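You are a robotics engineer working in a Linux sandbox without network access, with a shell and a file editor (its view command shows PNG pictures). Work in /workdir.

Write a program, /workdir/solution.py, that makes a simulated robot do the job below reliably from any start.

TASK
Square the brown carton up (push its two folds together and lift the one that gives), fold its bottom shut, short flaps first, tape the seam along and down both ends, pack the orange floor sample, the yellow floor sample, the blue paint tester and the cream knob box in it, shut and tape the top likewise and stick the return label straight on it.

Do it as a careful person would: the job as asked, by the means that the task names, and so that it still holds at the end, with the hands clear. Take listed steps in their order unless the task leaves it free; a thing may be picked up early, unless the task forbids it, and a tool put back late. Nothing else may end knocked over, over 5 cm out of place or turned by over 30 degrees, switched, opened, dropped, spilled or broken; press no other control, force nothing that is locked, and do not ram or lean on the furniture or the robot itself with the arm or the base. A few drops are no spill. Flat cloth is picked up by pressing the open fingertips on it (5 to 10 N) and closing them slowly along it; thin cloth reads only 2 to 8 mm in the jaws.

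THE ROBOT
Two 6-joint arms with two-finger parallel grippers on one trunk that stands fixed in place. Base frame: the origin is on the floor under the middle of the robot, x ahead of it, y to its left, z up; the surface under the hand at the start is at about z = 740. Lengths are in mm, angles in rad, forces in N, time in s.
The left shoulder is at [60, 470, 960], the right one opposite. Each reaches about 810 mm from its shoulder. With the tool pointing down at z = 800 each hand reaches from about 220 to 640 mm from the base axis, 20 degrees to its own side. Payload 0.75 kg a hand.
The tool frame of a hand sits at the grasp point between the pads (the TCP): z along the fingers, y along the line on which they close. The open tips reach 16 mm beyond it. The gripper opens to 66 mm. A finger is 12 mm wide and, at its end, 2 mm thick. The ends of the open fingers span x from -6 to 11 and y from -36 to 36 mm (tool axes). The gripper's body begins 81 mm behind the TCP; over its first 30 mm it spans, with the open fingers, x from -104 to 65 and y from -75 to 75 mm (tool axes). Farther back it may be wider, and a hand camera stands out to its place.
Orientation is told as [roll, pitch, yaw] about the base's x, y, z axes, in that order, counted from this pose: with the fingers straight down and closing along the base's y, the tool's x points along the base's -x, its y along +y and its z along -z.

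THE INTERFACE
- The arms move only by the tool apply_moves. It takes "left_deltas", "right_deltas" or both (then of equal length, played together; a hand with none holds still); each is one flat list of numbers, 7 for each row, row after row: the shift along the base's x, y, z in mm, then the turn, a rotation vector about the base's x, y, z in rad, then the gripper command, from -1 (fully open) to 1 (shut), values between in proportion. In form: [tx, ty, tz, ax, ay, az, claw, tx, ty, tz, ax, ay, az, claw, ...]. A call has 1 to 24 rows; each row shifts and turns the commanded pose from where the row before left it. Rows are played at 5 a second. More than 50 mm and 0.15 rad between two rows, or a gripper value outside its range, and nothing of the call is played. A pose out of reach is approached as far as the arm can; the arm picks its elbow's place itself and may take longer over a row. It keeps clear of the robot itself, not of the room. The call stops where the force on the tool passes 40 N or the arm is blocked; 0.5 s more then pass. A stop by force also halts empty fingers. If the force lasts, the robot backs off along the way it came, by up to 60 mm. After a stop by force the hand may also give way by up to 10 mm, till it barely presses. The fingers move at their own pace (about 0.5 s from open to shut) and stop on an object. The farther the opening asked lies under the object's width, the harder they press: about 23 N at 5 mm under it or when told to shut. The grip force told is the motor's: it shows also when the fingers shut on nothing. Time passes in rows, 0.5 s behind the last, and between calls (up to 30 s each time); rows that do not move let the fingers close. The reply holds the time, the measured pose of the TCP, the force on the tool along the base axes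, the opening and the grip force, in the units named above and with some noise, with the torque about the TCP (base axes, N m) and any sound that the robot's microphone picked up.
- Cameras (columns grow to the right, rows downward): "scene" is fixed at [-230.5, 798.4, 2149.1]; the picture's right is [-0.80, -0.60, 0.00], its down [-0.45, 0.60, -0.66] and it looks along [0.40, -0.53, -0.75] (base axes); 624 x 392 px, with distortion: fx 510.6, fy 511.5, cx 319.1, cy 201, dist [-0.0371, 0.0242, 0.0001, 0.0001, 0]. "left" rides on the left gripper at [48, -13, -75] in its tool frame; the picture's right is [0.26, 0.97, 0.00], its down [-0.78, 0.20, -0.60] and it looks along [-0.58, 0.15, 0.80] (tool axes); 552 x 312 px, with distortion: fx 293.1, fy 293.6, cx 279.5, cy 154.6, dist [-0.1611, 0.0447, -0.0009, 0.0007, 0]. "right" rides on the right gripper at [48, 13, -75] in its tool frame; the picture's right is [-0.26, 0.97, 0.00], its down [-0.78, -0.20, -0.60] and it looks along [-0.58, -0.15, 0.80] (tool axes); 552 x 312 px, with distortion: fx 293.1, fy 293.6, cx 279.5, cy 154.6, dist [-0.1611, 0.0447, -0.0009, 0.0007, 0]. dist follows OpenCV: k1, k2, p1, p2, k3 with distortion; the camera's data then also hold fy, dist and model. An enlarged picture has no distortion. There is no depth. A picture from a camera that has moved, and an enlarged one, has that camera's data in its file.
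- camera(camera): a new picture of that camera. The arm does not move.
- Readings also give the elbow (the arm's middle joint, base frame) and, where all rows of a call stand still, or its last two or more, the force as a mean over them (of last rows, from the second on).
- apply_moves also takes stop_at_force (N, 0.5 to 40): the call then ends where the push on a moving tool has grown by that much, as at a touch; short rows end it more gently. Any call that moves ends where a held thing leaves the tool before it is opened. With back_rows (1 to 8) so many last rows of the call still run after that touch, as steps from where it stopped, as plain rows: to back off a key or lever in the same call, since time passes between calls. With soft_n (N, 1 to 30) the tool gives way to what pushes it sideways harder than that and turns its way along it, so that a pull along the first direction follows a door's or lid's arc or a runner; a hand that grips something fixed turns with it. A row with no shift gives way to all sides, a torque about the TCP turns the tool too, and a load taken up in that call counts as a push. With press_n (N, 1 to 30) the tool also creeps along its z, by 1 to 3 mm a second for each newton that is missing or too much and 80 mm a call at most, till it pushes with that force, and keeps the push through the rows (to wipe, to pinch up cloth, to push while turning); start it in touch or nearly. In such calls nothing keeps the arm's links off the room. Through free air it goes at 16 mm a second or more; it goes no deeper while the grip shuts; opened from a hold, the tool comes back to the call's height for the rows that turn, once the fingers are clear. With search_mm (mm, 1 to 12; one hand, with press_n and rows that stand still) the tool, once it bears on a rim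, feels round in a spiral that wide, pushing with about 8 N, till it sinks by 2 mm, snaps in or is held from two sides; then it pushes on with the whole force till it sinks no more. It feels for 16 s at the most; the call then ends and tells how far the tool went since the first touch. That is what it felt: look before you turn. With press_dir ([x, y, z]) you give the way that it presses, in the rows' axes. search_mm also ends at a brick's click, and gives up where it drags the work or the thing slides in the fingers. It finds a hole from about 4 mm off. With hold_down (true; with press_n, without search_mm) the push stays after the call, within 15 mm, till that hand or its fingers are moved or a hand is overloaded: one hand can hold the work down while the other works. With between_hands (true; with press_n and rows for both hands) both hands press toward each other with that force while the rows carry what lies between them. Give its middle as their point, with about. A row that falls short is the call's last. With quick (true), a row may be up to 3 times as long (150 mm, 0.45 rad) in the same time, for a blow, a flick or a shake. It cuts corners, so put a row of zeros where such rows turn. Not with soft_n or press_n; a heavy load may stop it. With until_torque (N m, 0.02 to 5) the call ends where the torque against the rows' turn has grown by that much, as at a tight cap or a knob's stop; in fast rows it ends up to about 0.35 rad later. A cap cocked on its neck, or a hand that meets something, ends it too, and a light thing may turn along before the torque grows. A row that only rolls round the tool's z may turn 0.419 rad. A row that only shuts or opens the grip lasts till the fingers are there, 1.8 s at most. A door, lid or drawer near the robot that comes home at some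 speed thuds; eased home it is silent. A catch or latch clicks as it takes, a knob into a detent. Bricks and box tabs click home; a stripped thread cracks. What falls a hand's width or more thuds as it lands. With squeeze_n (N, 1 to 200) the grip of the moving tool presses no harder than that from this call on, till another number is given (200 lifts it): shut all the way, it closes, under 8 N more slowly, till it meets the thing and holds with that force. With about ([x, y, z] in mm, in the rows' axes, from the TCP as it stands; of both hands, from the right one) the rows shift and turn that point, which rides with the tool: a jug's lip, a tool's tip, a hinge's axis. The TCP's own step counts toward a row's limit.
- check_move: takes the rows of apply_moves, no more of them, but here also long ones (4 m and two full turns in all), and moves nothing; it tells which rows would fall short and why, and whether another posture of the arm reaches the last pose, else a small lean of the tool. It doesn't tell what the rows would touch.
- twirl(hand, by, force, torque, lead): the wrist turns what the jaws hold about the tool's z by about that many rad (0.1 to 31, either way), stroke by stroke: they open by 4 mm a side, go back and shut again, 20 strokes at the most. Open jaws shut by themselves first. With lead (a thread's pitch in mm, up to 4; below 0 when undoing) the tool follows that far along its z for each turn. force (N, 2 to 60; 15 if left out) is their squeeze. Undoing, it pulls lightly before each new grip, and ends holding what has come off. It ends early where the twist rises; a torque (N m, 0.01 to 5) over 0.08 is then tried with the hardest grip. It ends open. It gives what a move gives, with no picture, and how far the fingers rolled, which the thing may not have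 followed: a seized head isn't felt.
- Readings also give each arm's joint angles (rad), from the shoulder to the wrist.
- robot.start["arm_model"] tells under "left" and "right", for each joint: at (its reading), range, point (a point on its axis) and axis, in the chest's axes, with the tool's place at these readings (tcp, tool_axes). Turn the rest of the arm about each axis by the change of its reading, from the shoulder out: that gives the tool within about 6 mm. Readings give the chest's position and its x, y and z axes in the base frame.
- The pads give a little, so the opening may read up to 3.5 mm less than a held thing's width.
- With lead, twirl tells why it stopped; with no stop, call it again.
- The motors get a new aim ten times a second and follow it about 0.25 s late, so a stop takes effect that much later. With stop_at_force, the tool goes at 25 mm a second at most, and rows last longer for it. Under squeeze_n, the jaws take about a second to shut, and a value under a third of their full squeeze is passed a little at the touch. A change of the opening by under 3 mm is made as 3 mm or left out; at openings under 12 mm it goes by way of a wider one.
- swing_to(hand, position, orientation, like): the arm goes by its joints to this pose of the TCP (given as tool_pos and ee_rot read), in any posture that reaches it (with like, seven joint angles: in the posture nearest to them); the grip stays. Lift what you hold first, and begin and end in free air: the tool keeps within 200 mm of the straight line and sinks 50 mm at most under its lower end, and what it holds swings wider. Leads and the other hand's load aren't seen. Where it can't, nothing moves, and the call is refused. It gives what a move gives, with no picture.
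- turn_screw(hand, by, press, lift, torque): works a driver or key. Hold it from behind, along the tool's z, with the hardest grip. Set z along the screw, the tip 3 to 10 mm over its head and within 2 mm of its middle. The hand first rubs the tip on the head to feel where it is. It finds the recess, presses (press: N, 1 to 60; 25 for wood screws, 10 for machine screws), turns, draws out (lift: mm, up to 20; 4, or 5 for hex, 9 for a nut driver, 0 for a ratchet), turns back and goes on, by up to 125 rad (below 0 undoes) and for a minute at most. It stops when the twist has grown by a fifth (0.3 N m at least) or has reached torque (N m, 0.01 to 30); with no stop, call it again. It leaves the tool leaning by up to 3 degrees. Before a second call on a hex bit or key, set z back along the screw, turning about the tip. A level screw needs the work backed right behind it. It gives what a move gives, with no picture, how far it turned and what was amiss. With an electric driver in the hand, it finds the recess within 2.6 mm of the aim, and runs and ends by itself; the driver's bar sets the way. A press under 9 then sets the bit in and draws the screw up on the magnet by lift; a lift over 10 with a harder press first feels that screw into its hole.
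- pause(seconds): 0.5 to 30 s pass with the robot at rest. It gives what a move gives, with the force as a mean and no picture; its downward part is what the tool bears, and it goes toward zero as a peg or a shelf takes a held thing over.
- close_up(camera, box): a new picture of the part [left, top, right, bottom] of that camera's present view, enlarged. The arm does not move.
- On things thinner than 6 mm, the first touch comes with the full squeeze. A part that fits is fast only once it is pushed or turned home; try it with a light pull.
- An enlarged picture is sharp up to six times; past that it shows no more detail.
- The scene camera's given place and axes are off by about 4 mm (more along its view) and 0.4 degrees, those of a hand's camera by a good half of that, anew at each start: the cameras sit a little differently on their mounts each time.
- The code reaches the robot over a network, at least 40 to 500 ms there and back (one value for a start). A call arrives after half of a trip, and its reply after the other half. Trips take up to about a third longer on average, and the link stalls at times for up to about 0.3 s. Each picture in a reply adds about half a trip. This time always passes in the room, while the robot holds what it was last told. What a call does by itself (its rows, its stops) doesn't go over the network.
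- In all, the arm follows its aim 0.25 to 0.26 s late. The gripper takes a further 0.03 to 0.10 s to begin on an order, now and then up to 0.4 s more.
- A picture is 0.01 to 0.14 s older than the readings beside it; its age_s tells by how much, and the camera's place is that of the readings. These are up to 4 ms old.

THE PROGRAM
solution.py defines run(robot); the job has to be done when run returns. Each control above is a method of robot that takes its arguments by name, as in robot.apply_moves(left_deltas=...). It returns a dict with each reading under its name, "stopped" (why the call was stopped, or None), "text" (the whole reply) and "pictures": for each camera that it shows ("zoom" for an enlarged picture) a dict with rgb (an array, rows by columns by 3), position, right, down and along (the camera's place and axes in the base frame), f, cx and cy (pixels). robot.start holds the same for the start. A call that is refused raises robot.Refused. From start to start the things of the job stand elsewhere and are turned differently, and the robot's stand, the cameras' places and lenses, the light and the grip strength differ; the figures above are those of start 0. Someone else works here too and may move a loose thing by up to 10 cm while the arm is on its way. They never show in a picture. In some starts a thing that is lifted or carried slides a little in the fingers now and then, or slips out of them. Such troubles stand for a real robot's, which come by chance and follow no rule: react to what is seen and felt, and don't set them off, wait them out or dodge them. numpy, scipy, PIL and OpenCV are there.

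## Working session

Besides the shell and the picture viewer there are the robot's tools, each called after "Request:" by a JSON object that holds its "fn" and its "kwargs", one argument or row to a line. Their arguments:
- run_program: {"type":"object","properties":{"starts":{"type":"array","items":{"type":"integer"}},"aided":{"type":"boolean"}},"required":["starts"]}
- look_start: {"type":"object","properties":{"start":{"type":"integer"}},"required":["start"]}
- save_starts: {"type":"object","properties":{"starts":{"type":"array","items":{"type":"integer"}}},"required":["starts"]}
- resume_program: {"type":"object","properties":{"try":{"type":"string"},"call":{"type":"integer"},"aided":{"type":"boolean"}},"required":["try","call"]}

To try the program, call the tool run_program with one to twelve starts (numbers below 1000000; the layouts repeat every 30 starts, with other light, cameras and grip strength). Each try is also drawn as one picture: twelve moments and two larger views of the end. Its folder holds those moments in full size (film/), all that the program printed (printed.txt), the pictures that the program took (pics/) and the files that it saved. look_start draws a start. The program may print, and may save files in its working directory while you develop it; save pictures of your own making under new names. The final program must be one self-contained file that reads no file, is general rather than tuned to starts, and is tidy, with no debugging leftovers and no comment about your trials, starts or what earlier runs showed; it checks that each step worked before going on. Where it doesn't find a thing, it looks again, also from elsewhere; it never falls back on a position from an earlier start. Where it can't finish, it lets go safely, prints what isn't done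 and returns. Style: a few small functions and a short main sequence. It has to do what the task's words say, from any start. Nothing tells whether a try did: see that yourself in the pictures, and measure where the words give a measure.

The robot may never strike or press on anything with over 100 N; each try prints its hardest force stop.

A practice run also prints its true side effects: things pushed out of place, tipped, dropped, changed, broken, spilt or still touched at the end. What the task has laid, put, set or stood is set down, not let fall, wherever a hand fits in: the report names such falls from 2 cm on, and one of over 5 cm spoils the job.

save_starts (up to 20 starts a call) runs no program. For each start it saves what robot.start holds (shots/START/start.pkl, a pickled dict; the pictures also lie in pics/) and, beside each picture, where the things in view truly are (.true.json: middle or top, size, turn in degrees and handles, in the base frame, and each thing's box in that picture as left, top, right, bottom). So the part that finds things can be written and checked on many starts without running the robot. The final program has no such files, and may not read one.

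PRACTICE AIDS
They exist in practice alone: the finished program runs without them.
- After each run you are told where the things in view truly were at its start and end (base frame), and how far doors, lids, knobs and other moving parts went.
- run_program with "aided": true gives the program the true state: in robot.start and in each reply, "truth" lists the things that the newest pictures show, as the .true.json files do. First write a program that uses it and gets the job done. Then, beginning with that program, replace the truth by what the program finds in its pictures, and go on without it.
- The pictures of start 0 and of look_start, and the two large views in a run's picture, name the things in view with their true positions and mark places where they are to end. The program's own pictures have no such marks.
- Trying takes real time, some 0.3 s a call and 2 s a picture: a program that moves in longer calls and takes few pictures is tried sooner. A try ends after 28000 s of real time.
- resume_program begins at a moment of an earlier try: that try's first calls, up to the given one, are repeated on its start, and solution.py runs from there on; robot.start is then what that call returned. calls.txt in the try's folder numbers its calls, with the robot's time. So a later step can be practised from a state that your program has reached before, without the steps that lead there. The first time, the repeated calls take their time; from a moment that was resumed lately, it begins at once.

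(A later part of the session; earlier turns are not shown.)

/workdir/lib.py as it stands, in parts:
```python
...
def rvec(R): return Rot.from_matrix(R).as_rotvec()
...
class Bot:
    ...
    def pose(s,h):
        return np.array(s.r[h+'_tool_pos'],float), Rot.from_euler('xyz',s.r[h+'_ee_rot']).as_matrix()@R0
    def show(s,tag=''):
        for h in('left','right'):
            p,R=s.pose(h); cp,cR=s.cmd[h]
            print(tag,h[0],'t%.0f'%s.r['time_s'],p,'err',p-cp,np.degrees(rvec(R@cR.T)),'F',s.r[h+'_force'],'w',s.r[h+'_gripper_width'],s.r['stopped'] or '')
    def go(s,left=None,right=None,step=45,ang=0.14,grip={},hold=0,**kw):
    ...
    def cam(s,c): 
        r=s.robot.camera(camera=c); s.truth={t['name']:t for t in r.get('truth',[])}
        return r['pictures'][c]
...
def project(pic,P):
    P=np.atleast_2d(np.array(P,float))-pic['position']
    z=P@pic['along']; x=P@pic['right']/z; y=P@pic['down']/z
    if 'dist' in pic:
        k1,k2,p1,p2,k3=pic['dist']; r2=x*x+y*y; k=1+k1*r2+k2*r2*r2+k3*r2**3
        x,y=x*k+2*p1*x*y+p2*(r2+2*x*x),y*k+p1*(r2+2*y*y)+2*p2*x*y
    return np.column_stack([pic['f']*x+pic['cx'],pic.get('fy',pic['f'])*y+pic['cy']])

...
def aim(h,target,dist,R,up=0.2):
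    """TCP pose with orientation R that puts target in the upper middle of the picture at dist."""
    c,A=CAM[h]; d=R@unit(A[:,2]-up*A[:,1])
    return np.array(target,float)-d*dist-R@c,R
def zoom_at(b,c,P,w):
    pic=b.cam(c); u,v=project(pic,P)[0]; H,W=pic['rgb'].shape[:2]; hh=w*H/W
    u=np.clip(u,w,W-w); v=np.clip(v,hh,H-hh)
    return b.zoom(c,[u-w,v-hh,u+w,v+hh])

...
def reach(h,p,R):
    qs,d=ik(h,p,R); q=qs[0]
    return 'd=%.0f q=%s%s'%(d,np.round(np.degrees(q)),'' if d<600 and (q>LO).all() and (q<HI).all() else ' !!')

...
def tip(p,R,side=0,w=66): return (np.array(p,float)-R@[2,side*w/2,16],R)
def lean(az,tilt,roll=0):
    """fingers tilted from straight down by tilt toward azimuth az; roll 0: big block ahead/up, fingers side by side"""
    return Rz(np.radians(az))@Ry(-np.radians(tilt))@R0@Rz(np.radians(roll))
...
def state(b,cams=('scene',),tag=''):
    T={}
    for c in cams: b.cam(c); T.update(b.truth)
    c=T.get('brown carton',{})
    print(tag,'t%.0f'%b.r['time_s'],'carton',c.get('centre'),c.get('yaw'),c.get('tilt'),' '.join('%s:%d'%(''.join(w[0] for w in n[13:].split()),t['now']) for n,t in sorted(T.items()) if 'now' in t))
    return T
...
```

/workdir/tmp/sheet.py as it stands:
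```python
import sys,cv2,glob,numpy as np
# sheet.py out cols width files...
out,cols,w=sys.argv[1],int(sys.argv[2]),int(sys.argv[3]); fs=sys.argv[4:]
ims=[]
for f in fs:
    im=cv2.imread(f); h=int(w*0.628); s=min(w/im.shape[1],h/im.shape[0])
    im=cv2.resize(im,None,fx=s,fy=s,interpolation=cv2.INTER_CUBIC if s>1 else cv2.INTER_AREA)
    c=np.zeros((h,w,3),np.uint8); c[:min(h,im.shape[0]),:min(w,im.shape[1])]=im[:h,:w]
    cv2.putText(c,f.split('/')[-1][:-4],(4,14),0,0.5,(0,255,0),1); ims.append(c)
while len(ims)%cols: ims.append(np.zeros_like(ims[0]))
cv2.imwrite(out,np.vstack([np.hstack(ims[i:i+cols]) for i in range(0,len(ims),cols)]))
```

View /workdir/tmp/a.png

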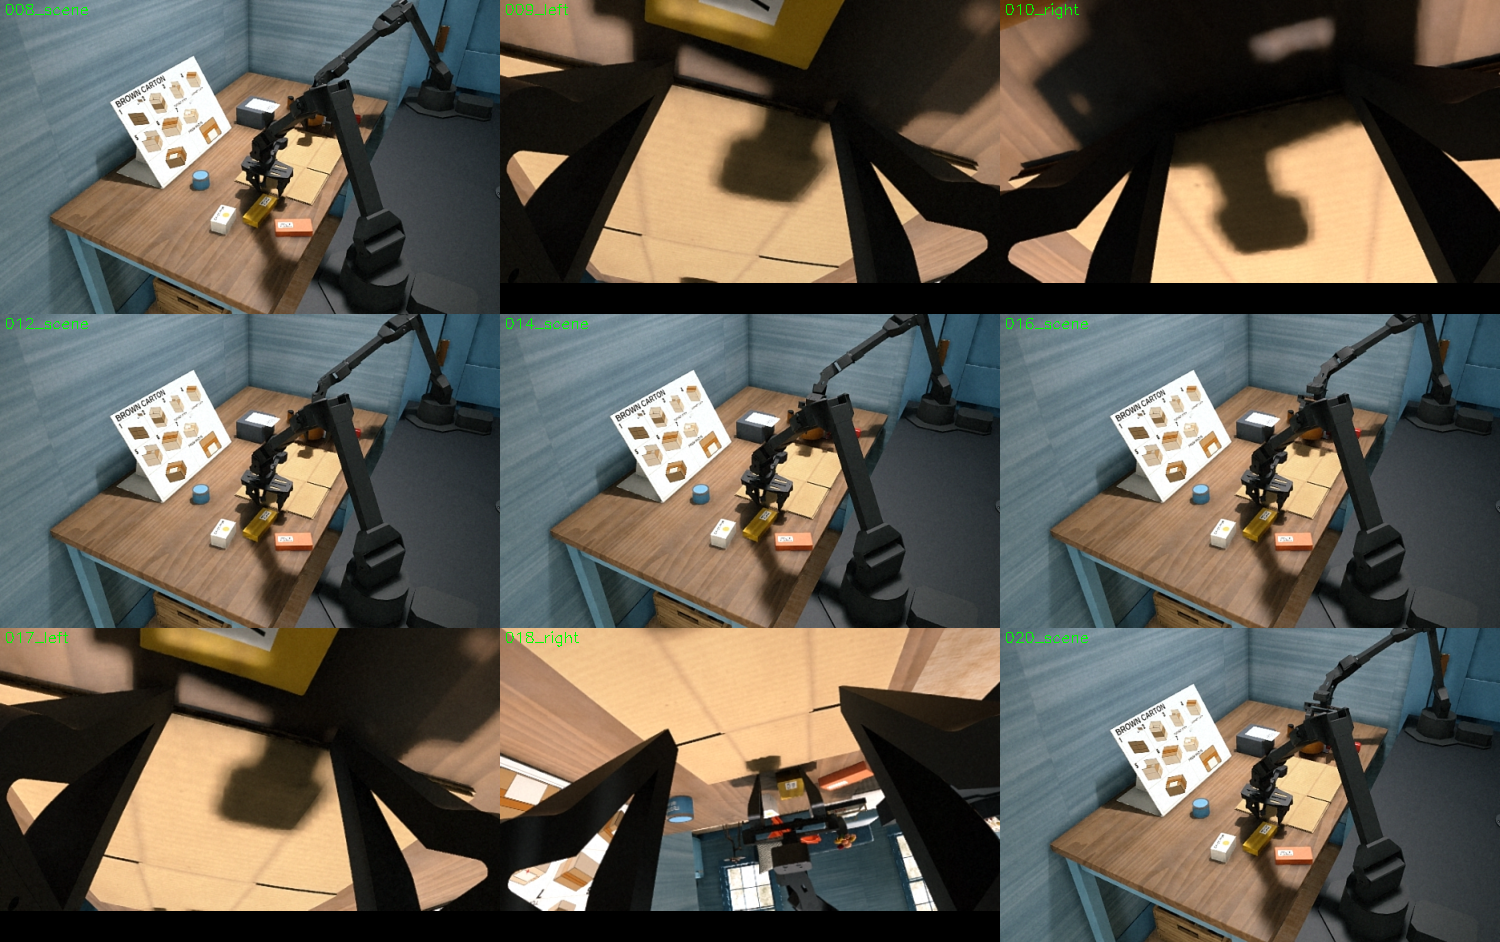

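```bash
cd /workdir; cat > solution.py <<'E'
import sys,os,pickle
sys.path.insert(0,'/workdir')
from lib import *
def ang(b):
    T={t['name']:t for t in b.r['truth']}; c=T['brown carton']
    return str((c['centre'],c['yaw'],c['tilt'],T.get('brown carton left wall',{}).get('now')))
def run(robot):
    b=Bot(robot)
    RL=lean(-90,12); RR=lean(90,10)
    b.transit(left=tip([428,197,850],RL),right=tip([428,-212,850],RR))
    b.go(left=tip([428,197,765],RL),right=tip([428,-212,765],RR),step=20,hold=2)
    zt={}
    for h,y,R in(('left',197,RL),('right',-212,RR)):
        b.go(**{h:tip([428,y,720],R)},step=4,stop_at_force=5); zt[h]=b.pose(h)[0][2]+16*R[2,2]
    print(zt); b.cam('scene')
    for d in (0,5,10):
        b.go(left=tip([428,180-d,zt['left']-2],RL),right=tip([428,-197+d,zt['right']],RR),step=5,hold=2); b.show('push'); print(ang(b))
    def B(th,inn=10): th=np.radians(th); return [428,-40-163*np.cos(th)+inn*np.cos(th)+inn*np.sin(th)+4,zt['right']+(163-inn*0.5)*np.sin(th)]
    for ths in ((2,4),(6,8),(12,15),(20,25,30),(35,40,45,50)):
        b.play({'right':[tip(B(t),lean(90,10+t*.5)) for t in ths]},step=8,hold=2); b.show(str(ths),['right']); print(ang(b))
    b.cam('left'); b.cam('right'); b.cam('scene')
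    b.go(right=tip(np.array(B(50))+[0,-70,-10],lean(90,33)),step=10,hold=3); state(b)
E
```

```text
(no output)
```

Request:
{"fn": "run_program", "kwargs": {
  "starts": [20],
  "aided": true
}}

```text
start 20: the program ran to its end; ended at 28 s after 18 calls; force stops 0; side effects: sample carton left is still touched; sample carton right is still touched; picture: runs/011_start20/film.png
truly, at the start (base frame, mm): brown carton middle [428.0, 70.0, 742.0], turned -90.0 degrees; orange floor sample middle [304.0, 298.0, 750.0], turned 29.0 degrees; brown carton inside top [383.0, 70.0, 823.0], turned -90.0 degrees; yellow floor sample middle [416.0, 275.0, 750.0], turned -92.0 degrees; blue paint tester middle [637.0, 248.0, 760.0], turned 18.0 degrees; cream knob box middle [484.0, 366.0, 759.0], turned -83.0 degrees; return label middle [648.0, -200.0, 815.0], turned -90.0 degrees; brown carton back bottom flap middle [337.0, -90.0, 751.0], turned to 0.0 degrees (shut 90.0, open 0.0); brown carton front bottom flap middle [337.0, 70.0, 742.0], turned to 0.0 degrees (shut 90.0, open 0.0); brown carton back wall middle [428.0, -90.0, 751.0], turned to 178.0 degrees (shut 90.0, open 0.0); brown carton left bottom flap middle [341.0, 100.0, 748.0], turned to 0.0 degrees (shut 90.0, open 0.0); brown carton left wall middle [428.0, 100.0, 748.0], turned to 2.0 degrees (shut 90.0, open 0.0); brown carton left top flap middle [515.0, 100.0, 748.0], turned to 0.0 degrees (shut 90.0, open 0.0); brown carton back top flap middle [519.0, -90.0, 751.0], turned to 0.0 degrees (shut 90.0, open 0.0); brown carton front top flap middle [519.0, 70.0, 742.0], turned to 0.0 degrees (shut 90.0, open 0.0); red tape gun middle [452.0, -318.0, 769.0], turned 5.0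 degrees
truly, at the end (base frame, mm): brown carton middle [428.0, 65.0, 773.0], turned -89.0 degrees; orange floor sample middle [304.0, 298.0, 750.0], turned 29.0 degrees; brown carton inside top [383.0, 88.0, 851.0], turned -89.0 degrees; yellow floor sample middle [416.0, 275.0, 750.0], turned -92.0 degrees; blue paint tester middle [637.0, 248.0, 760.0], turned 18.0 degrees; cream knob box middle [484.0, 366.0, 759.0], turned -83.0 degrees; return label middle [648.0, -200.0, 815.0], turned -90.0 degrees; brown carton left wall middle [427.0, 96.0, 771.0], turned to 2.1 degrees (shut 90.0, open 0.0); brown carton right wall middle [430.0, -116.0, 829.0], turned to 2.1 degrees (shut 90.0, open 0.0); brown carton left top flap middle [515.0, 97.0, 771.0], turned to 0.0 degrees (shut 90.0, open 0.0); brown carton back wall middle [430.0, -85.0, 827.0], turned to 177.9 degrees (shut 90.0, open 0.0); brown carton left bottom flap middle [340.0, 95.0, 771.0], turned to 0.0 degrees (shut 90.0, open 0.0); brown carton right bottom flap middle [343.0, -118.0, 829.0], turned to -0.0 degrees (shut 90.0, open 0.0); brown carton right top flap middle [518.0, -115.0, 829.0], turned to -0.0 degrees (shut 90.0, open 0.0); brown carton front top flap middle [519.0, 67.0, 773.0], turned to 0.0 degrees (shut 90.0, open 0.0); brown carton front bottom flap middle [336.0, 64.0, 773.0], turned to 0.0 degrees (shut 90.0, open 0.0)
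truly, parts that move: brown carton back bottom flap turns from 90 (shut) to 0 (open) degrees: 0 at the start, 0 to 0 on the way, 0 at the end; brown carton front bottom flap turns from 90 (shut) to 0 (open) degrees: 0 at the start, 0 to 0 on the way, 0 at the end; brown carton back wall turns from 90 (shut) to 0 (open) degrees: 178 at the start, 177.9 to 178 on the way, 177.9 at the end; brown carton left bottom flap turns from 90 (shut) to 0 (open) degrees: 0 at the start, 0 to 0 on the way, 0 at the end; brown carton left wall turns from 90 (shut) to 0 (open) degrees: 2 at the start, 2 to 2.1 on the way, 2.1 at the end; brown carton left top flap turns from 90 (shut) to 0 (open) degrees: 0 at the start, 0 to 0 on the way, 0 at the end; brown carton back top flap turns from 90 (shut) to 0 (open) degrees: 0 at the start, 0 to 0 on the way, 0 at the end; brown carton front top flap turns from 90 (shut) to 0 (open) degrees: 0 at the start, 0 to 0 on the way, 0 at the end
{'left': np.float64(742.4496383882591), 'right': np.float64(742.5430759518047)}
push l [428.4 185.6 757.7] err [0.4 4.2 1.2] [-0.1  0.1  0.1] F [-2.9, 3.1, 2.4] w 66.0 
push r [ 426.1 -203.9  759.8] err [-1.9 -6.1  1.2] [-0.1  0.5 -0.7] F [-4.6, -4.4, 1.1] w 66.0 
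([428.0, 72.0, 742.0], -90.0, 0, 2.0)
push l [431.7 184.8 757.6] err [3.7 8.4 1.1] [ 0.1 -0.2  0.3] F [-6.0, 8.1, 4.4] w 66.0 
push r [ 428.7 -203.7  759.6] err [  0.7 -10.9   1. ] [-0.3  0.5 -1.4] F [-3.9, -6.7, 2.5] w 66.0 
([430.0, 72.0, 742.0], -90.0, 0, 2.0)
push l [433.1 184.8 757.4] err [ 5.1 13.4  0.9] [ 0.4 -0.2  0.4] F [-6.9, 10.8, 4.4] w 66.0 
push r [ 430.9 -203.5  759.5] err [  2.9 -15.7   0.9] [-0.6  0.5 -1.4] F [-6.4, -10.5, 3.1] w 66.0 
([432.0, 72.0, 742.0], -90.0, 0, 2.0)
(2, 4) r [ 430.7 -203.8  759.9] err [  2.7 -14.5  -9.7] [-1.2  1.2 -1.6] F [7.6, -1.8, -2.5] w 66.0 
([432.0, 72.0, 742.0], -90.0, 0, 2.0)
(6, 8) r [ 432.7 -203.9  770.2] err [  4.7 -15.9 -10.3] [-1.2  1.2 -1.1] F [6.0, -2.9, -4.2] w 66.0 
([433.0, 72.0, 745.0], -89.0, 2, 2.0)
(12, 15) r [ 433.9 -202.3  787.9] err [  5.9 -18.2 -11.4] [-1.5  1.  -0.8] F [6.7, -4.0, -3.6] w 66.0 
([434.0, 73.0, 750.0], -89.0, 4, 2.0)
(20, 25, 30) r [ 440.  -195.6  824.2] err [ 12.  -27.1 -12.7] [-2.   0.3 -0.6] F [4.0, -10.9, -1.7] w 66.0 
([437.0, 77.0, 761.0], -89.0, 10, 2.0)
(35, 40, 45, 50) r [ 450.1 -181.   861.8] err [ 22.1 -46.8 -16. ] [-3.1 -0.8 -1.2] F [-2.6, -24.5, 3.3] w 66.0 
([444.0, 87.0, 772.0], -88.0, 16, 2.0)
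 t28 carton [428.0, 65.0, 773.0] -89.0 16 bw:177 fbf:0 ftf:0 lbf:0 ltf:0 lw:2 rbf:0 rtf:0 rw:2
```

```bash
cd /workdir
cat > solution.py <<'E'
import sys,os,pickle
sys.path.insert(0,'/workdir')
from lib import *
def ang(b):
    T={t['name']:t for t in b.r['truth']}; c=T['brown carton']
    return str((c['centre'],c['yaw'],c['tilt'],T.get('brown carton left wall',{}).get('now')))
def run(robot):
    b=Bot(robot)
    for h,P,R,d in (('left',[300,180,744],lean(0,30),130),('right',[300,-200,748],lean(0,30),130),('right',[300,0,746],lean(20,30),190)):
        p,R=aim(h,P,d,R); b.transit(**{h:(p+[0,0,60],R)}); b.go(**{h:(p,R)},hold=2); zoom_at(b,h,P,60 if d<150 else 130); b.go(**{h:(p+[0,0,100],R)})
    RL=lean(-90,15); RR=lean(90,3)
    b.transit(left=tip([428,197,850],RL),right=tip([428,-212,850],RR))
    b.go(left=tip([428,197,765],RL),right=tip([428,-212,765],RR),step=20,hold=2)
    zt={}
    for h,y,R in(('left',197,RL),('right',-212,RR)):
        b.go(**{h:tip([428,y,720],R)},step=4,stop_at_force=5); zt[h]=b.pose(h)[0][2]+16*R[2,2]
    print(zt); b.cam('scene')
    for d,up in ((0,0),(15,3),(30,6),(40,8),(48,10),(54,12),(60,14),(66,16)):
        b.go(left=tip([428-d*.4,180-d,zt['left']-2],RL),right=tip([428-d*.4,-197+d,zt['right']+up],RR),step=5,hold=4); b.show('push'); print(ang(b))
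        if b.r['stopped']: break
    b.cam('left'); b.cam('right'); b.cam('scene')
E
```

```text
(no output)
```

Request:
{"fn": "run_program", "kwargs": {
  "starts": [20],
  "aided": true
}}

```text
start 20: the program ran to its end; ended at 37 s after 29 calls; force stops 0; side effects: sample carton is still touched; sample carton left is still touched; picture: runs/012_start20/film.png
truly, at the start (base frame, mm): brown carton middle [428.0, 70.0, 742.0], turned -90.0 degrees; orange floor sample middle [304.0, 298.0, 750.0], turned 29.0 degrees; brown carton inside top [383.0, 70.0, 823.0], turned -90.0 degrees; yellow floor sample middle [416.0, 275.0, 750.0], turned -92.0 degrees; blue paint tester middle [637.0, 248.0, 760.0], turned 18.0 degrees; cream knob box middle [484.0, 366.0, 759.0], turned -83.0 degrees; return label middle [648.0, -200.0, 815.0], turned -90.0 degrees; brown carton back bottom flap middle [337.0, -90.0, 751.0], turned to 0.0 degrees (shut 90.0, open 0.0); brown carton front bottom flap middle [337.0, 70.0, 742.0], turned to 0.0 degrees (shut 90.0, open 0.0); brown carton back wall middle [428.0, -90.0, 751.0], turned to 178.0 degrees (shut 90.0, open 0.0); brown carton left bottom flap middle [341.0, 100.0, 748.0], turned to 0.0 degrees (shut 90.0, open 0.0); brown carton left wall middle [428.0, 100.0, 748.0], turned to 2.0 degrees (shut 90.0, open 0.0); brown carton left top flap middle [515.0, 100.0, 748.0], turned to 0.0 degrees (shut 90.0, open 0.0); brown carton back top flap middle [519.0, -90.0, 751.0], turned to 0.0 degrees (shut 90.0, open 0.0); brown carton front top flap middle [519.0, 70.0, 742.0], turned to 0.0 degrees (shut 90.0, open 0.0); red tape gun middle [452.0, -318.0, 769.0], turned 5.0 degrees
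truly, at the end (base frame, mm): brown carton middle [434.0, 70.0, 742.0], turned -89.0 degrees; orange floor sample middle [304.0, 298.0, 750.0], turned 29.0 degrees; brown carton inside top [390.0, 69.0, 823.0], turned -89.0 degrees; yellow floor sample middle [416.0, 275.0, 750.0], turned -92.0 degrees; blue paint tester middle [637.0, 248.0, 760.0], turned 18.0 degrees; cream knob box middle [484.0, 366.0, 759.0], turned -83.0 degrees; return label middle [648.0, -200.0, 815.0], turned -90.0 degrees; brown carton right wall middle [438.0, -120.0, 745.0], turned to 2.0 degrees (shut 90.0, open 0.0); brown carton left wall middle [434.0, 100.0, 748.0], turned to 2.0 degrees (shut 90.0, open 0.0); red tape gun middle [452.0, -318.0, 769.0], turned 5.0 degrees; brown carton back wall middle [437.0, -90.0, 751.0], turned to 178.0 degrees (shut 90.0, open 0.0); brown carton left top flap middle [521.0, 102.0, 748.0], turned to -0.0 degrees (shut 90.0, open 0.0); brown carton right bottom flap middle [350.0, -121.0, 745.0], turned to -0.0 degrees (shut 90.0, open 0.0); brown carton right top flap middle [525.0, -118.0, 745.0], turned to 0.1 degrees (shut 90.0, open 0.0); brown carton left bottom flap middle [346.0, 99.0, 748.0], turned to 0.0 degrees (shut 90.0, open 0.0); brown carton front top flap middle [526.0, 72.0, 742.0], turned to 0.3 degrees (shut 90.0, open 0.0)
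truly, parts that move: brown carton back bottom flap turns from 90 (shut) to 0 (open) degrees: 0 at the start, 0 to 0 on the way, 0 at the end; brown carton front bottom flap turns from 90 (shut) to 0 (open) degrees: 0 at the start, 0 to 0 on the way, 0 at the end; brown carton back wall turns from 90 (shut) to 0 (open) degrees: 178 at the start, 178 to 178 on the way, 178 at the end; brown carton left bottom flap turns from 90 (shut) to 0 (open) degrees: 0 at the start, 0 to 0 on the way, 0 at the end; brown carton left wall turns from 90 (shut) to 0 (open) degrees: 2 at the start, 2 to 2 on the way, 2 at the end; brown carton left top flap turns from 90 (shut) to 0 (open) degrees: 0 at the start, 0 to 0 on the way, -0 at the end; brown carton back top flap turns from 90 (shut) to 0 (open) degrees: 0 at the start, 0 to 0 on the way, 0 at the end; brown carton front top flap turns from 90 (shut) to 0 (open) degrees: 0 at the start, 0 to 0.3 on the way, 0.3 at the end
SHORT ["left hand out of reach, approached as far as the arm can: row 2 (row 2: the arm would meet the robot's body; short by 15.0 mm and 0.0 rad)"]
STOP None
SHORT ["right hand out of reach, approached as far as the arm can: row 2 (row 2: the arm would meet the robot's body; short by 9.0 mm and 0.0 rad)"]
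STOP None
{'left': np.float64(742.9451867793749), 'right': np.float64(740.5219274439269)}
push l [428.3 187.9 757.9] err [0.3 5.7 1. ] [0.2 0.3 0.5] F [-5.1, 5.4, 3.6] w 66.0 
push r [ 429.2 -201.3  759. ] err [ 1.2 -5.5  2.4] [ 0.1 -0.  -0.6] F [-1.6, -3.5, 2.3] w 66.0 
([426.0, 73.0, 742.0], -89.0, 0, 2.0)
push l [432.2 186.  757.7] err [10.2 18.8  0.8] [ 0.6 -0.2  0.6] F [-6.3, 11.9, 4.8] w 66.0 
push r [ 429.9 -202.5  759.8] err [  7.9 -21.7   0.2] [-0.5  0.2 -1.2] F [-4.8, -12.1, 0.7] w 66.0 
([428.0, 72.0, 742.0], -89.0, 0, 2.0)
push l [434.5 185.  757.4] err [18.5 32.8  0.5] [ 1.1 -0.5  0.8] F [-7.2, 19.1, 9.0] w 66.0 
push r [ 432.8 -202.7  760.3] err [ 16.8 -36.9  -2.3] [-1.5  0.4 -1.1] F [-4.1, -19.0, 1.8] w 66.0 
([430.0, 71.0, 742.0], -89.0, 0, 2.0)
push l [436.9 184.2 757.3] err [24.9 42.   0.4] [ 1.5 -0.7  1. ] F [-4.8, 21.4, 11.0] w 66.0 
push r [ 435.1 -203.3  761.3] err [ 23.1 -47.5  -3.3] [-2.1  0.5 -1.2] F [-5.1, -23.0, 1.1] w 66.0 
([433.0, 71.0, 742.0], -89.0, 0, 2.0)
push l [437.4 183.7 757.2] err [28.6 49.5  0.3] [ 1.9 -0.8  1.1] F [-7.8, 28.3, 14.0] w 66.0 
push r [ 436.9 -203.1  762.7] err [ 28.1 -55.3  -3.9] [-2.6  0.5 -1.1] F [-4.7, -27.6, 1.8] w 66.0 
([434.0, 71.0, 743.0], -89.0, 1, 2.0)
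STOP stopped in row 6 (right hand): the arm was blocked (hand on something outside); the commanded pose is now the measured one
push l [437.8 183.7 757.4] err [0. 0. 0.] [0. 0. 0.] F [-2.3, 1.8, 1.7] w 66.0 STOP
push r [ 437.9 -203.5  763.4] err [0. 0. 0.] [0. 0. 0.] F [-1.1, -0.8, -0.1] w 66.0 STOP
([434.0, 70.0, 742.0], -89.0, 0, 2.0)
```

```bash
cd /workdir; d=$(ls -d runs/* | tail -1); python3 tmp/sheet.py tmp/a.png 3 600 $(ls $d/pics/*zoom.png) $(ls $d/pics/*.png | tail -3)
```

```text
(no output)
```

View /workdir/tmp/a.png

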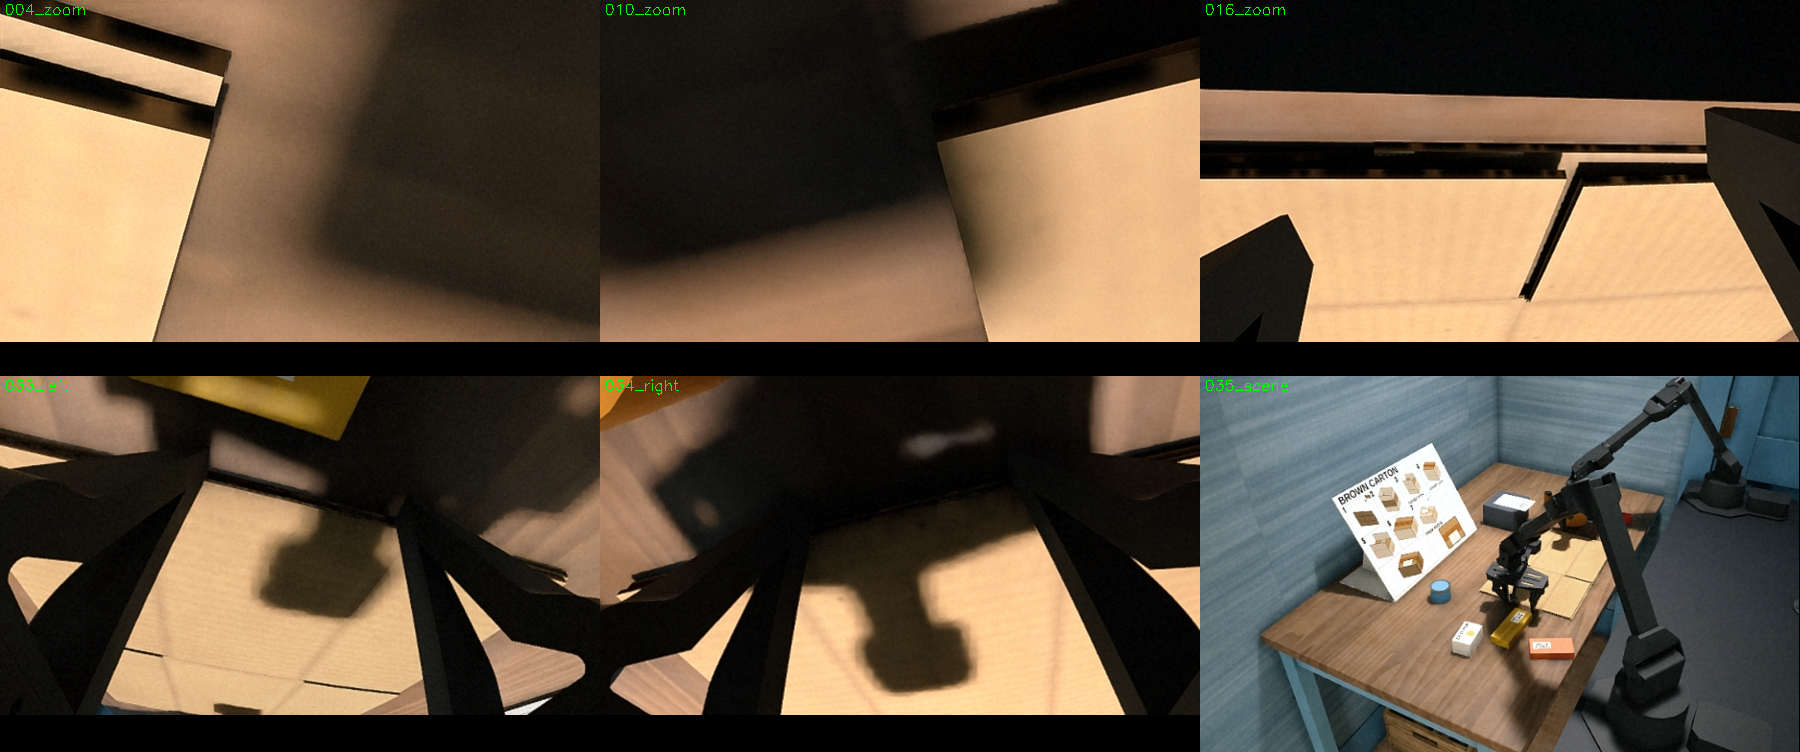

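```bash
cd /workdir
cat >> lib.py <<'E'
def ray(pic,uv):
    uv=np.atleast_2d(np.array(uv,float)); K=np.array([[pic['f'],0,pic['cx']],[0,pic.get('fy',pic['f']),pic['cy']],[0,0,1.]])
    n=cv2.undistortPointsIter(uv.reshape(-1,1,2),K,np.array(pic.get('dist',np.zeros(5)),float),None,None,(3,30,1e-6)).reshape(-1,2)
    return n[:,:1]*pic['right']+n[:,1:]*pic['down']+pic['along']
def onz(pic,uv,z):
    d=ray(pic,uv); return pic['position']+d*((z-pic['position'][2])/d[:,2:])
def ortho(pic,z,x=(100,900),y=(-750,600),s=1.0):
    X,Y=np.meshgrid(np.arange(x[1],x[0],-1/s),np.arange(y[1],y[0],-1/s),indexing='ij')
    P=np.stack([X,Y,np.full_like(X,z,dtype=float)],-1); uv=project(pic,P.reshape(-1,3)).reshape(*X.shape,2).astype(np.float32)
    return cv2.remap(pic['rgb'],uv[...,0],uv[...,1],cv2.INTER_LINEAR)
E
python3 -c "
from lib import *
import pickle
ims=[]
for s in range(30):
  d=pickle.load(open(f'shots/{s}/start.pkl','rb'))
  im=ortho(d['pictures']['scene'],740,s=0.27)[:,:,::-1].copy()
  for x in (200,300,400): cv2.line(im,(0,int((900-x)*.27)),(400,int((900-x)*.27)),(0,255,0) if x==300 else (0,120,0),1)
  cv2.putText(im,str(s),(5,20),0,.7,(0,255,255),2); ims.append(im)
cv2.imwrite('tmp/a.png',np.vstack([np.hstack(ims[i:i+5]) for i in range(0,30,5)]))
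print(aim('left',[300,180,744],130,lean(0,30))[0])
"
```

```text
[273.5 179.  777.7]
```

View /workdir/tmp/a.png

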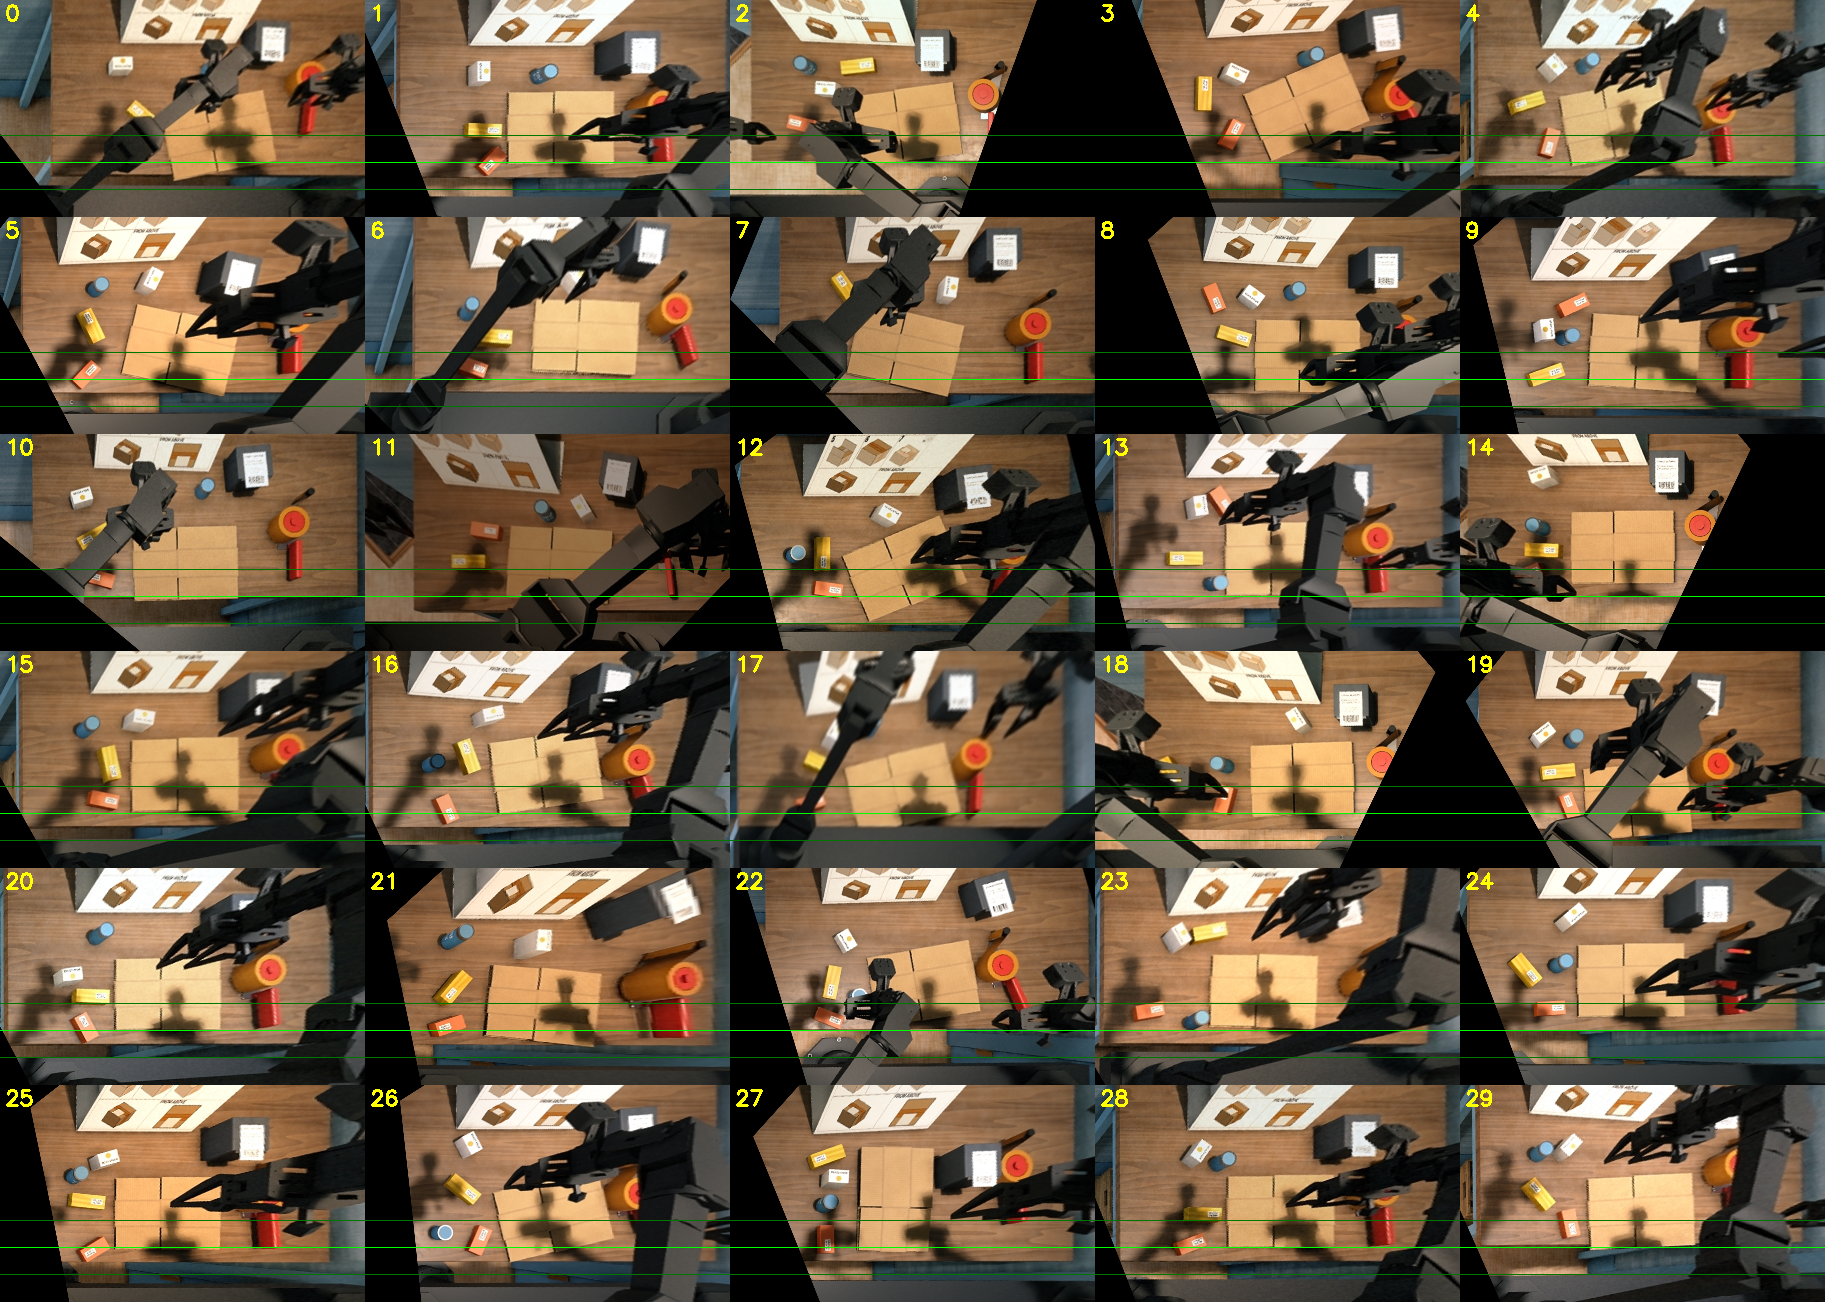

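```bash
cd /workdir; cat > solution.py <<'E'
import sys,os,pickle
sys.path.insert(0,'/workdir')
from lib import *
def ang(b):
    T={t['name']:t for t in b.r['truth']}; c=T['brown carton']
    return str((c['centre'],c['yaw'],c['tilt']))+' '.join('%s:%d'%(''.join(w[0] for w in n[13:].split()),t['now']) for n,t in sorted(T.items()) if 'now' in t and t['now']>0.5)
def run(robot):
    b=Bot(robot)
    b.transit(left=([300,400,1000],lean(0,0)),right=([400,-120,900],lean(0,0)))
    for R,z in ((lean(0,0),760),(lean(0,0,90),760),(lean(0,35,90),760),(lean(0,60),800)):
        rv=rvec(R@b.cmd['right'][1].T)
        r=robot.check_move(right_deltas=[0,0,0]+list(rv)+[-1]+[0,0,z-900,0,0,0,-1]+[-300,0,0,0,0,0,-1]); print(r['text'][:130])
    r=robot.check_move(right_deltas=[-280,0,0,0,0,0,-1]+[0,0,-200,0,0,0,-1]); print(r['text'][:130])
    RR=lean(20,30,90); print(reach('right',*tip([288,-120,760],RR)),RR@[0,1,0])
    sd=1 if (RR@[0,1,0])[2]<0 else -1
    b.transit(right=tip([286,-120,800],RR,sd)); b.go(right=tip([286,-120,765],RR,sd),step=15,hold=1)
    b.go(right=tip([286,-120,720],RR,sd),step=4,stop_at_force=5); p,R=b.pose('right'); z0=(p+R@[2,sd*33,16])[2]; print('z0',z0)
    b.cam('scene')
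    RL=lean(-45,15,45); b.transit(left=tip([400,160,800],RL)); b.go(left=tip([400,160,765],RL),step=15); b.go(left=tip([400,160,728],RL),step=6,hold=2); b.show('pin')
    def E(ph,inn=8): ph=np.radians(ph); return [378-(80-inn)*np.cos(ph)+4*np.sin(ph),-120,z0+2+(80-inn*.3)*np.sin(ph)]
    for phs in ((0,),(5,10),(15,20),(30,40,45)):
        b.play({'right':[tip(E(t),RR,sd) for t in phs]},step=6,hold=2); b.show(str(phs),['right']); print(ang(b))
    b.cam('right'); b.cam('scene')
    b.go(right=tip(np.array(E(45))+[-45,0,-10],RR,sd),step=10,hold=3); print(ang(b)); b.r=robot.pause(seconds=10); print(ang(b)); b.cam('right')
E
```

```text
(no output)
```

Request:
{"fn": "run_program", "kwargs": {
  "starts": [20],
  "aided": true
}}

```text
start 20: the program ran to its end; ended at 36 s after 22 calls; force stops 1, the hardest at 40 N; side effects: sample carton left bottom is still touched; picture: runs/013_start20/film.png
truly, at the start (base frame, mm): brown carton middle [428.0, 70.0, 742.0], turned -90.0 degrees; orange floor sample middle [304.0, 298.0, 750.0], turned 29.0 degrees; brown carton inside top [383.0, 70.0, 823.0], turned -90.0 degrees; yellow floor sample middle [416.0, 275.0, 750.0], turned -92.0 degrees; blue paint tester middle [637.0, 248.0, 760.0], turned 18.0 degrees; cream knob box middle [484.0, 366.0, 759.0], turned -83.0 degrees; return label middle [648.0, -200.0, 815.0], turned -90.0 degrees; brown carton back bottom flap middle [337.0, -90.0, 751.0], turned to 0.0 degrees (shut 90.0, open 0.0); brown carton front bottom flap middle [337.0, 70.0, 742.0], turned to 0.0 degrees (shut 90.0, open 0.0); brown carton back wall middle [428.0, -90.0, 751.0], turned to 178.0 degrees (shut 90.0, open 0.0); brown carton left bottom flap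 middle [341.0, 100.0, 748.0], turned to 0.0 degrees (shut 90.0, open 0.0); brown carton left wall middle [428.0, 100.0, 748.0], turned to 2.0 degrees (shut 90.0, open 0.0); brown carton left top flap middle [515.0, 100.0, 748.0], turned to 0.0 degrees (shut 90.0, open 0.0); brown carton back top flap middle [519.0, -90.0, 751.0], turned to 0.0 degrees (shut 90.0, open 0.0); brown carton front top flap middle [519.0, 70.0, 742.0], turned to 0.0 degrees (shut 90.0, open 0.0); red tape gun middle [452.0, -318.0, 769.0], turned 5.0 degrees
truly, at the end (base frame, mm): brown carton middle [434.0, 64.0, 742.0], turned -90.0 degrees; orange floor sample middle [304.0, 298.0, 750.0], turned 29.0 degrees; brown carton inside top [390.0, 64.0, 823.0], turned -90.0 degrees; yellow floor sample middle [416.0, 275.0, 750.0], turned -92.0 degrees; blue paint tester middle [637.0, 248.0, 760.0], turned 18.0 degrees; cream knob box middle [484.0, 366.0, 759.0], turned -83.0 degrees; return label middle [648.0, -200.0, 815.0], turned -90.0 degrees; brown carton left wall middle [434.0, 94.0, 748.0], turned to 2.0 degrees (shut 90.0, open 0.0); brown carton left bottom flap middle [347.0, 94.0, 748.0], turned to 0.3 degrees (shut 90.0, open 0.0); brown carton front bottom flap middle [343.0, 64.0, 742.0], turned to 0.0 degrees (shut 90.0, open 0.0); brown carton back bottom flap middle [343.0, -96.0, 751.0], turned to 0.0 degrees (shut 90.0, open 0.0); brown carton left top flap middle [522.0, 94.0, 748.0], turned to 0.0 degrees (shut 90.0, open 0.0); brown carton front top flap middle [526.0, 63.0, 742.0], turned to -0.0 degrees (shut 90.0, open 0.0); brown carton back wall middle [434.0, -96.0, 751.0], turned to 178.0 degrees (shut 90.0, open 0.0); brown carton back top flap middle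 [526.0, -96.0, 751.0], turned to 0.0 degrees (shut 90.0, open 0.0); red tape gun middle [452.0, -318.0, 769.0], turned 5.0 degrees
truly, parts that move: brown carton back bottom flap turns from 90 (shut) to 0 (open) degrees: 0 at the start, 0 to 0 on the way, 0 at the end; brown carton front bottom flap turns from 90 (shut) to 0 (open) degrees: 0 at the start, 0 to 0.1 on the way, 0 at the end; brown carton back wall turns from 90 (shut) to 0 (open) degrees: 178 at the start, 178 to 178 on the way, 178 at the end; brown carton left bottom flap turns from 90 (shut) to 0 (open) degrees: 0 at the start, 0 to 0.3 on the way, 0.3 at the end; brown carton left wall turns from 90 (shut) to 0 (open) degrees: 2 at the start, 2 to 2 on the way, 2 at the end; brown carton left top flap turns from 90 (shut) to 0 (open) degrees: 0 at the start, 0 to 0 on the way, 0 at the end; brown carton back top flap turns from 90 (shut) to 0 (open) degrees: 0 at the start, 0 to 0 on the way, 0 at the end; brown carton front top flap turns from 90 (shut) to 0 (open) degrees: 0 at the start, 0 to 0 on the way, -0 at the end
right hand would fall short: row 3 (row 3: the arm would meet the robot's body; short by 108.0 mm and 0.0 rad; no clear posture re
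right hand would fall short: row 3 (row 3: the arm would meet the robot's body; short by 138.0 mm and 0.0 rad; no clear posture re
right hand would fall short: row 2, 3 (row 2: joint 6 at its end (1 is at the shoulder); short by 125.0 mm and 0.0 rad; no clear p
right hand would fall short: row 3 (row 3: the arm would meet the robot's body; short by 186.0 mm and 0.0 rad; no clear posture re
right hand would fall short: row 2 (row 2: the arm would meet the robot's body; short by 145.0 mm and 0.0 rad; no clear posture re
d=336 q=[  68.   26.  124.  -68.   24. -161.] [0.8 0.3 0.5]
SHORT ['right hand out of reach, approached as far as the arm can: row 1 (row 1: joint 6 at its end (1 is at the shoulder); short by 7.0 mm and 0.0 rad)']
STOP None
SHORT ['right hand out of reach, approached as far as the arm can: row 4 (row 4: joint 6 at its end (1 is at the shoulder); short by 6.0 mm and 0.017 rad)']
STOP None
z0 789.5655041718946
STOP stopped in row 8 (left hand): the force on the tool passed its limit at 40 N (the readings are from after the stop); the commanded pose is now the measured one
pin l [400.9 157.1 770.7] err [0. 0. 0.] [0. 0. 0.] F [-0.4, 1.0, 3.5] w 65.8 STOP
pin r [ 305.6 -118.   819.5] err [-0.1  0.4 -0.3] [ 0.   0.2 -0. ] F [-0.2, -0.1, -0.3] w 66.0 STOP
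(0,) r [ 325.  -115.7  822.6] err [-1.  -0.9  0.7] [-0.1  0.1  0.2] F [-1.7, -4.1, 2.5] w 66.0 
([435.0, 63.0, 742.0], -90.0, 0)bw:178 lw:2
(5, 10) r [ 324.4 -116.5  825.9] err [-3.4 -1.7 -9.5] [-1.   0.8  0.4] F [-0.3, 1.0, -4.0] w 66.0 
([435.0, 63.0, 742.0], -90.0, 0)bw:178 lw:2
(15, 20) r [ 329.  -116.7  839.1] err [-2.7 -1.9 -9.4] [-1.   0.8  0.3] F [0.1, 0.5, -3.7] w 66.0 
([435.0, 63.0, 742.0], -90.0, 0)bw:178 lw:2
(30, 40, 45) r [ 347.  -115.6  866.8] err [ -2.9  -0.8 -10. ] [-1.1  0.9  0.4] F [-0.2, 0.5, -4.0] w 66.0 
([435.0, 63.0, 742.0], -90.0, 0)bw:178 lw:2
([435.0, 63.0, 742.0], -90.0, 0)bw:178 lw:2
([434.0, 64.0, 742.0], -90.0, 0)bw:178 lw:2
```

```bash
cd /workdir
sed -i 's/^LO=np.array.*/LO=np.array([-2.96,-1.73,0.12,-2.96,-1.75,-2.96]); HI=np.array([2.96,1.135,3.02,2.96,2.11,2.96])/' lib.py
cat >> lib.py <<'E'
def ang(b):
    T={t['name']:t for t in b.r['truth']}; c=T['brown carton']
    return str((c['centre'],c['yaw'],c['tilt']))+' '+' '.join('%s:%.0f'%(''.join(w[0] for w in n[13:].split()),t['now']) for n,t in sorted(T.items()) if 'now' in t and abs(t['now'])>0.5)
def low_side(R): return 1 if R[2,1]<0 else -1
def touch(b,h,p,R,side=0,w=66,depth=40,f=5):
    """from above p down to a touch; returns the measured tip height"""
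    b.go(**{h:tip(p,R,side,w)},step=15,hold=1)
    b.go(**{h:tip(np.array(p)-[0,0,depth],R,side,w)},step=4,stop_at_force=f)
    q,Rm=b.pose(h); return (q+Rm@[2,side*w/2,16])[2]
E
cat > solution.py <<'E'
import sys,os,pickle
sys.path.insert(0,'/workdir')
from lib import *
def run(robot):
    b=Bot(robot)
    RR=lean(20,30,-90); sd=low_side(RR); RL=lean(-90,10)
    b.transit(right=tip([286,-120,800],RR,sd),left=tip([400,165,800],RL)); z0=touch(b,'right',[286,-120,765],RR,sd); print('z0',z0)
    b.cam('scene')
    z1=touch(b,'left',[400,165,768],RL); b.go(left=tip([400,165,z1-6],RL),hold=2); b.show('pin')
    def E(ph,inn=8): ph=np.radians(ph); return [378-(80-inn)*np.cos(ph)+4*np.sin(ph),-120,z0+2+(80-inn*.3)*np.sin(ph)+min(ph*60,8)]
    for phs in ((0,),(5,10),(15,20),(30,40,45)):
        b.play({'right':[tip(E(t),RR,sd) for t in phs]},step=6,hold=2); b.show(str(phs),['right']); print(ang(b))
    b.cam('right'); b.cam('scene')
    b.go(right=tip(np.array(E(45))+[-45,0,-30],RR,sd),step=10,hold=3); print(ang(b)); b.r=robot.pause(seconds=10); print(ang(b)); b.cam('right')
E
```

```text
(no output)
```

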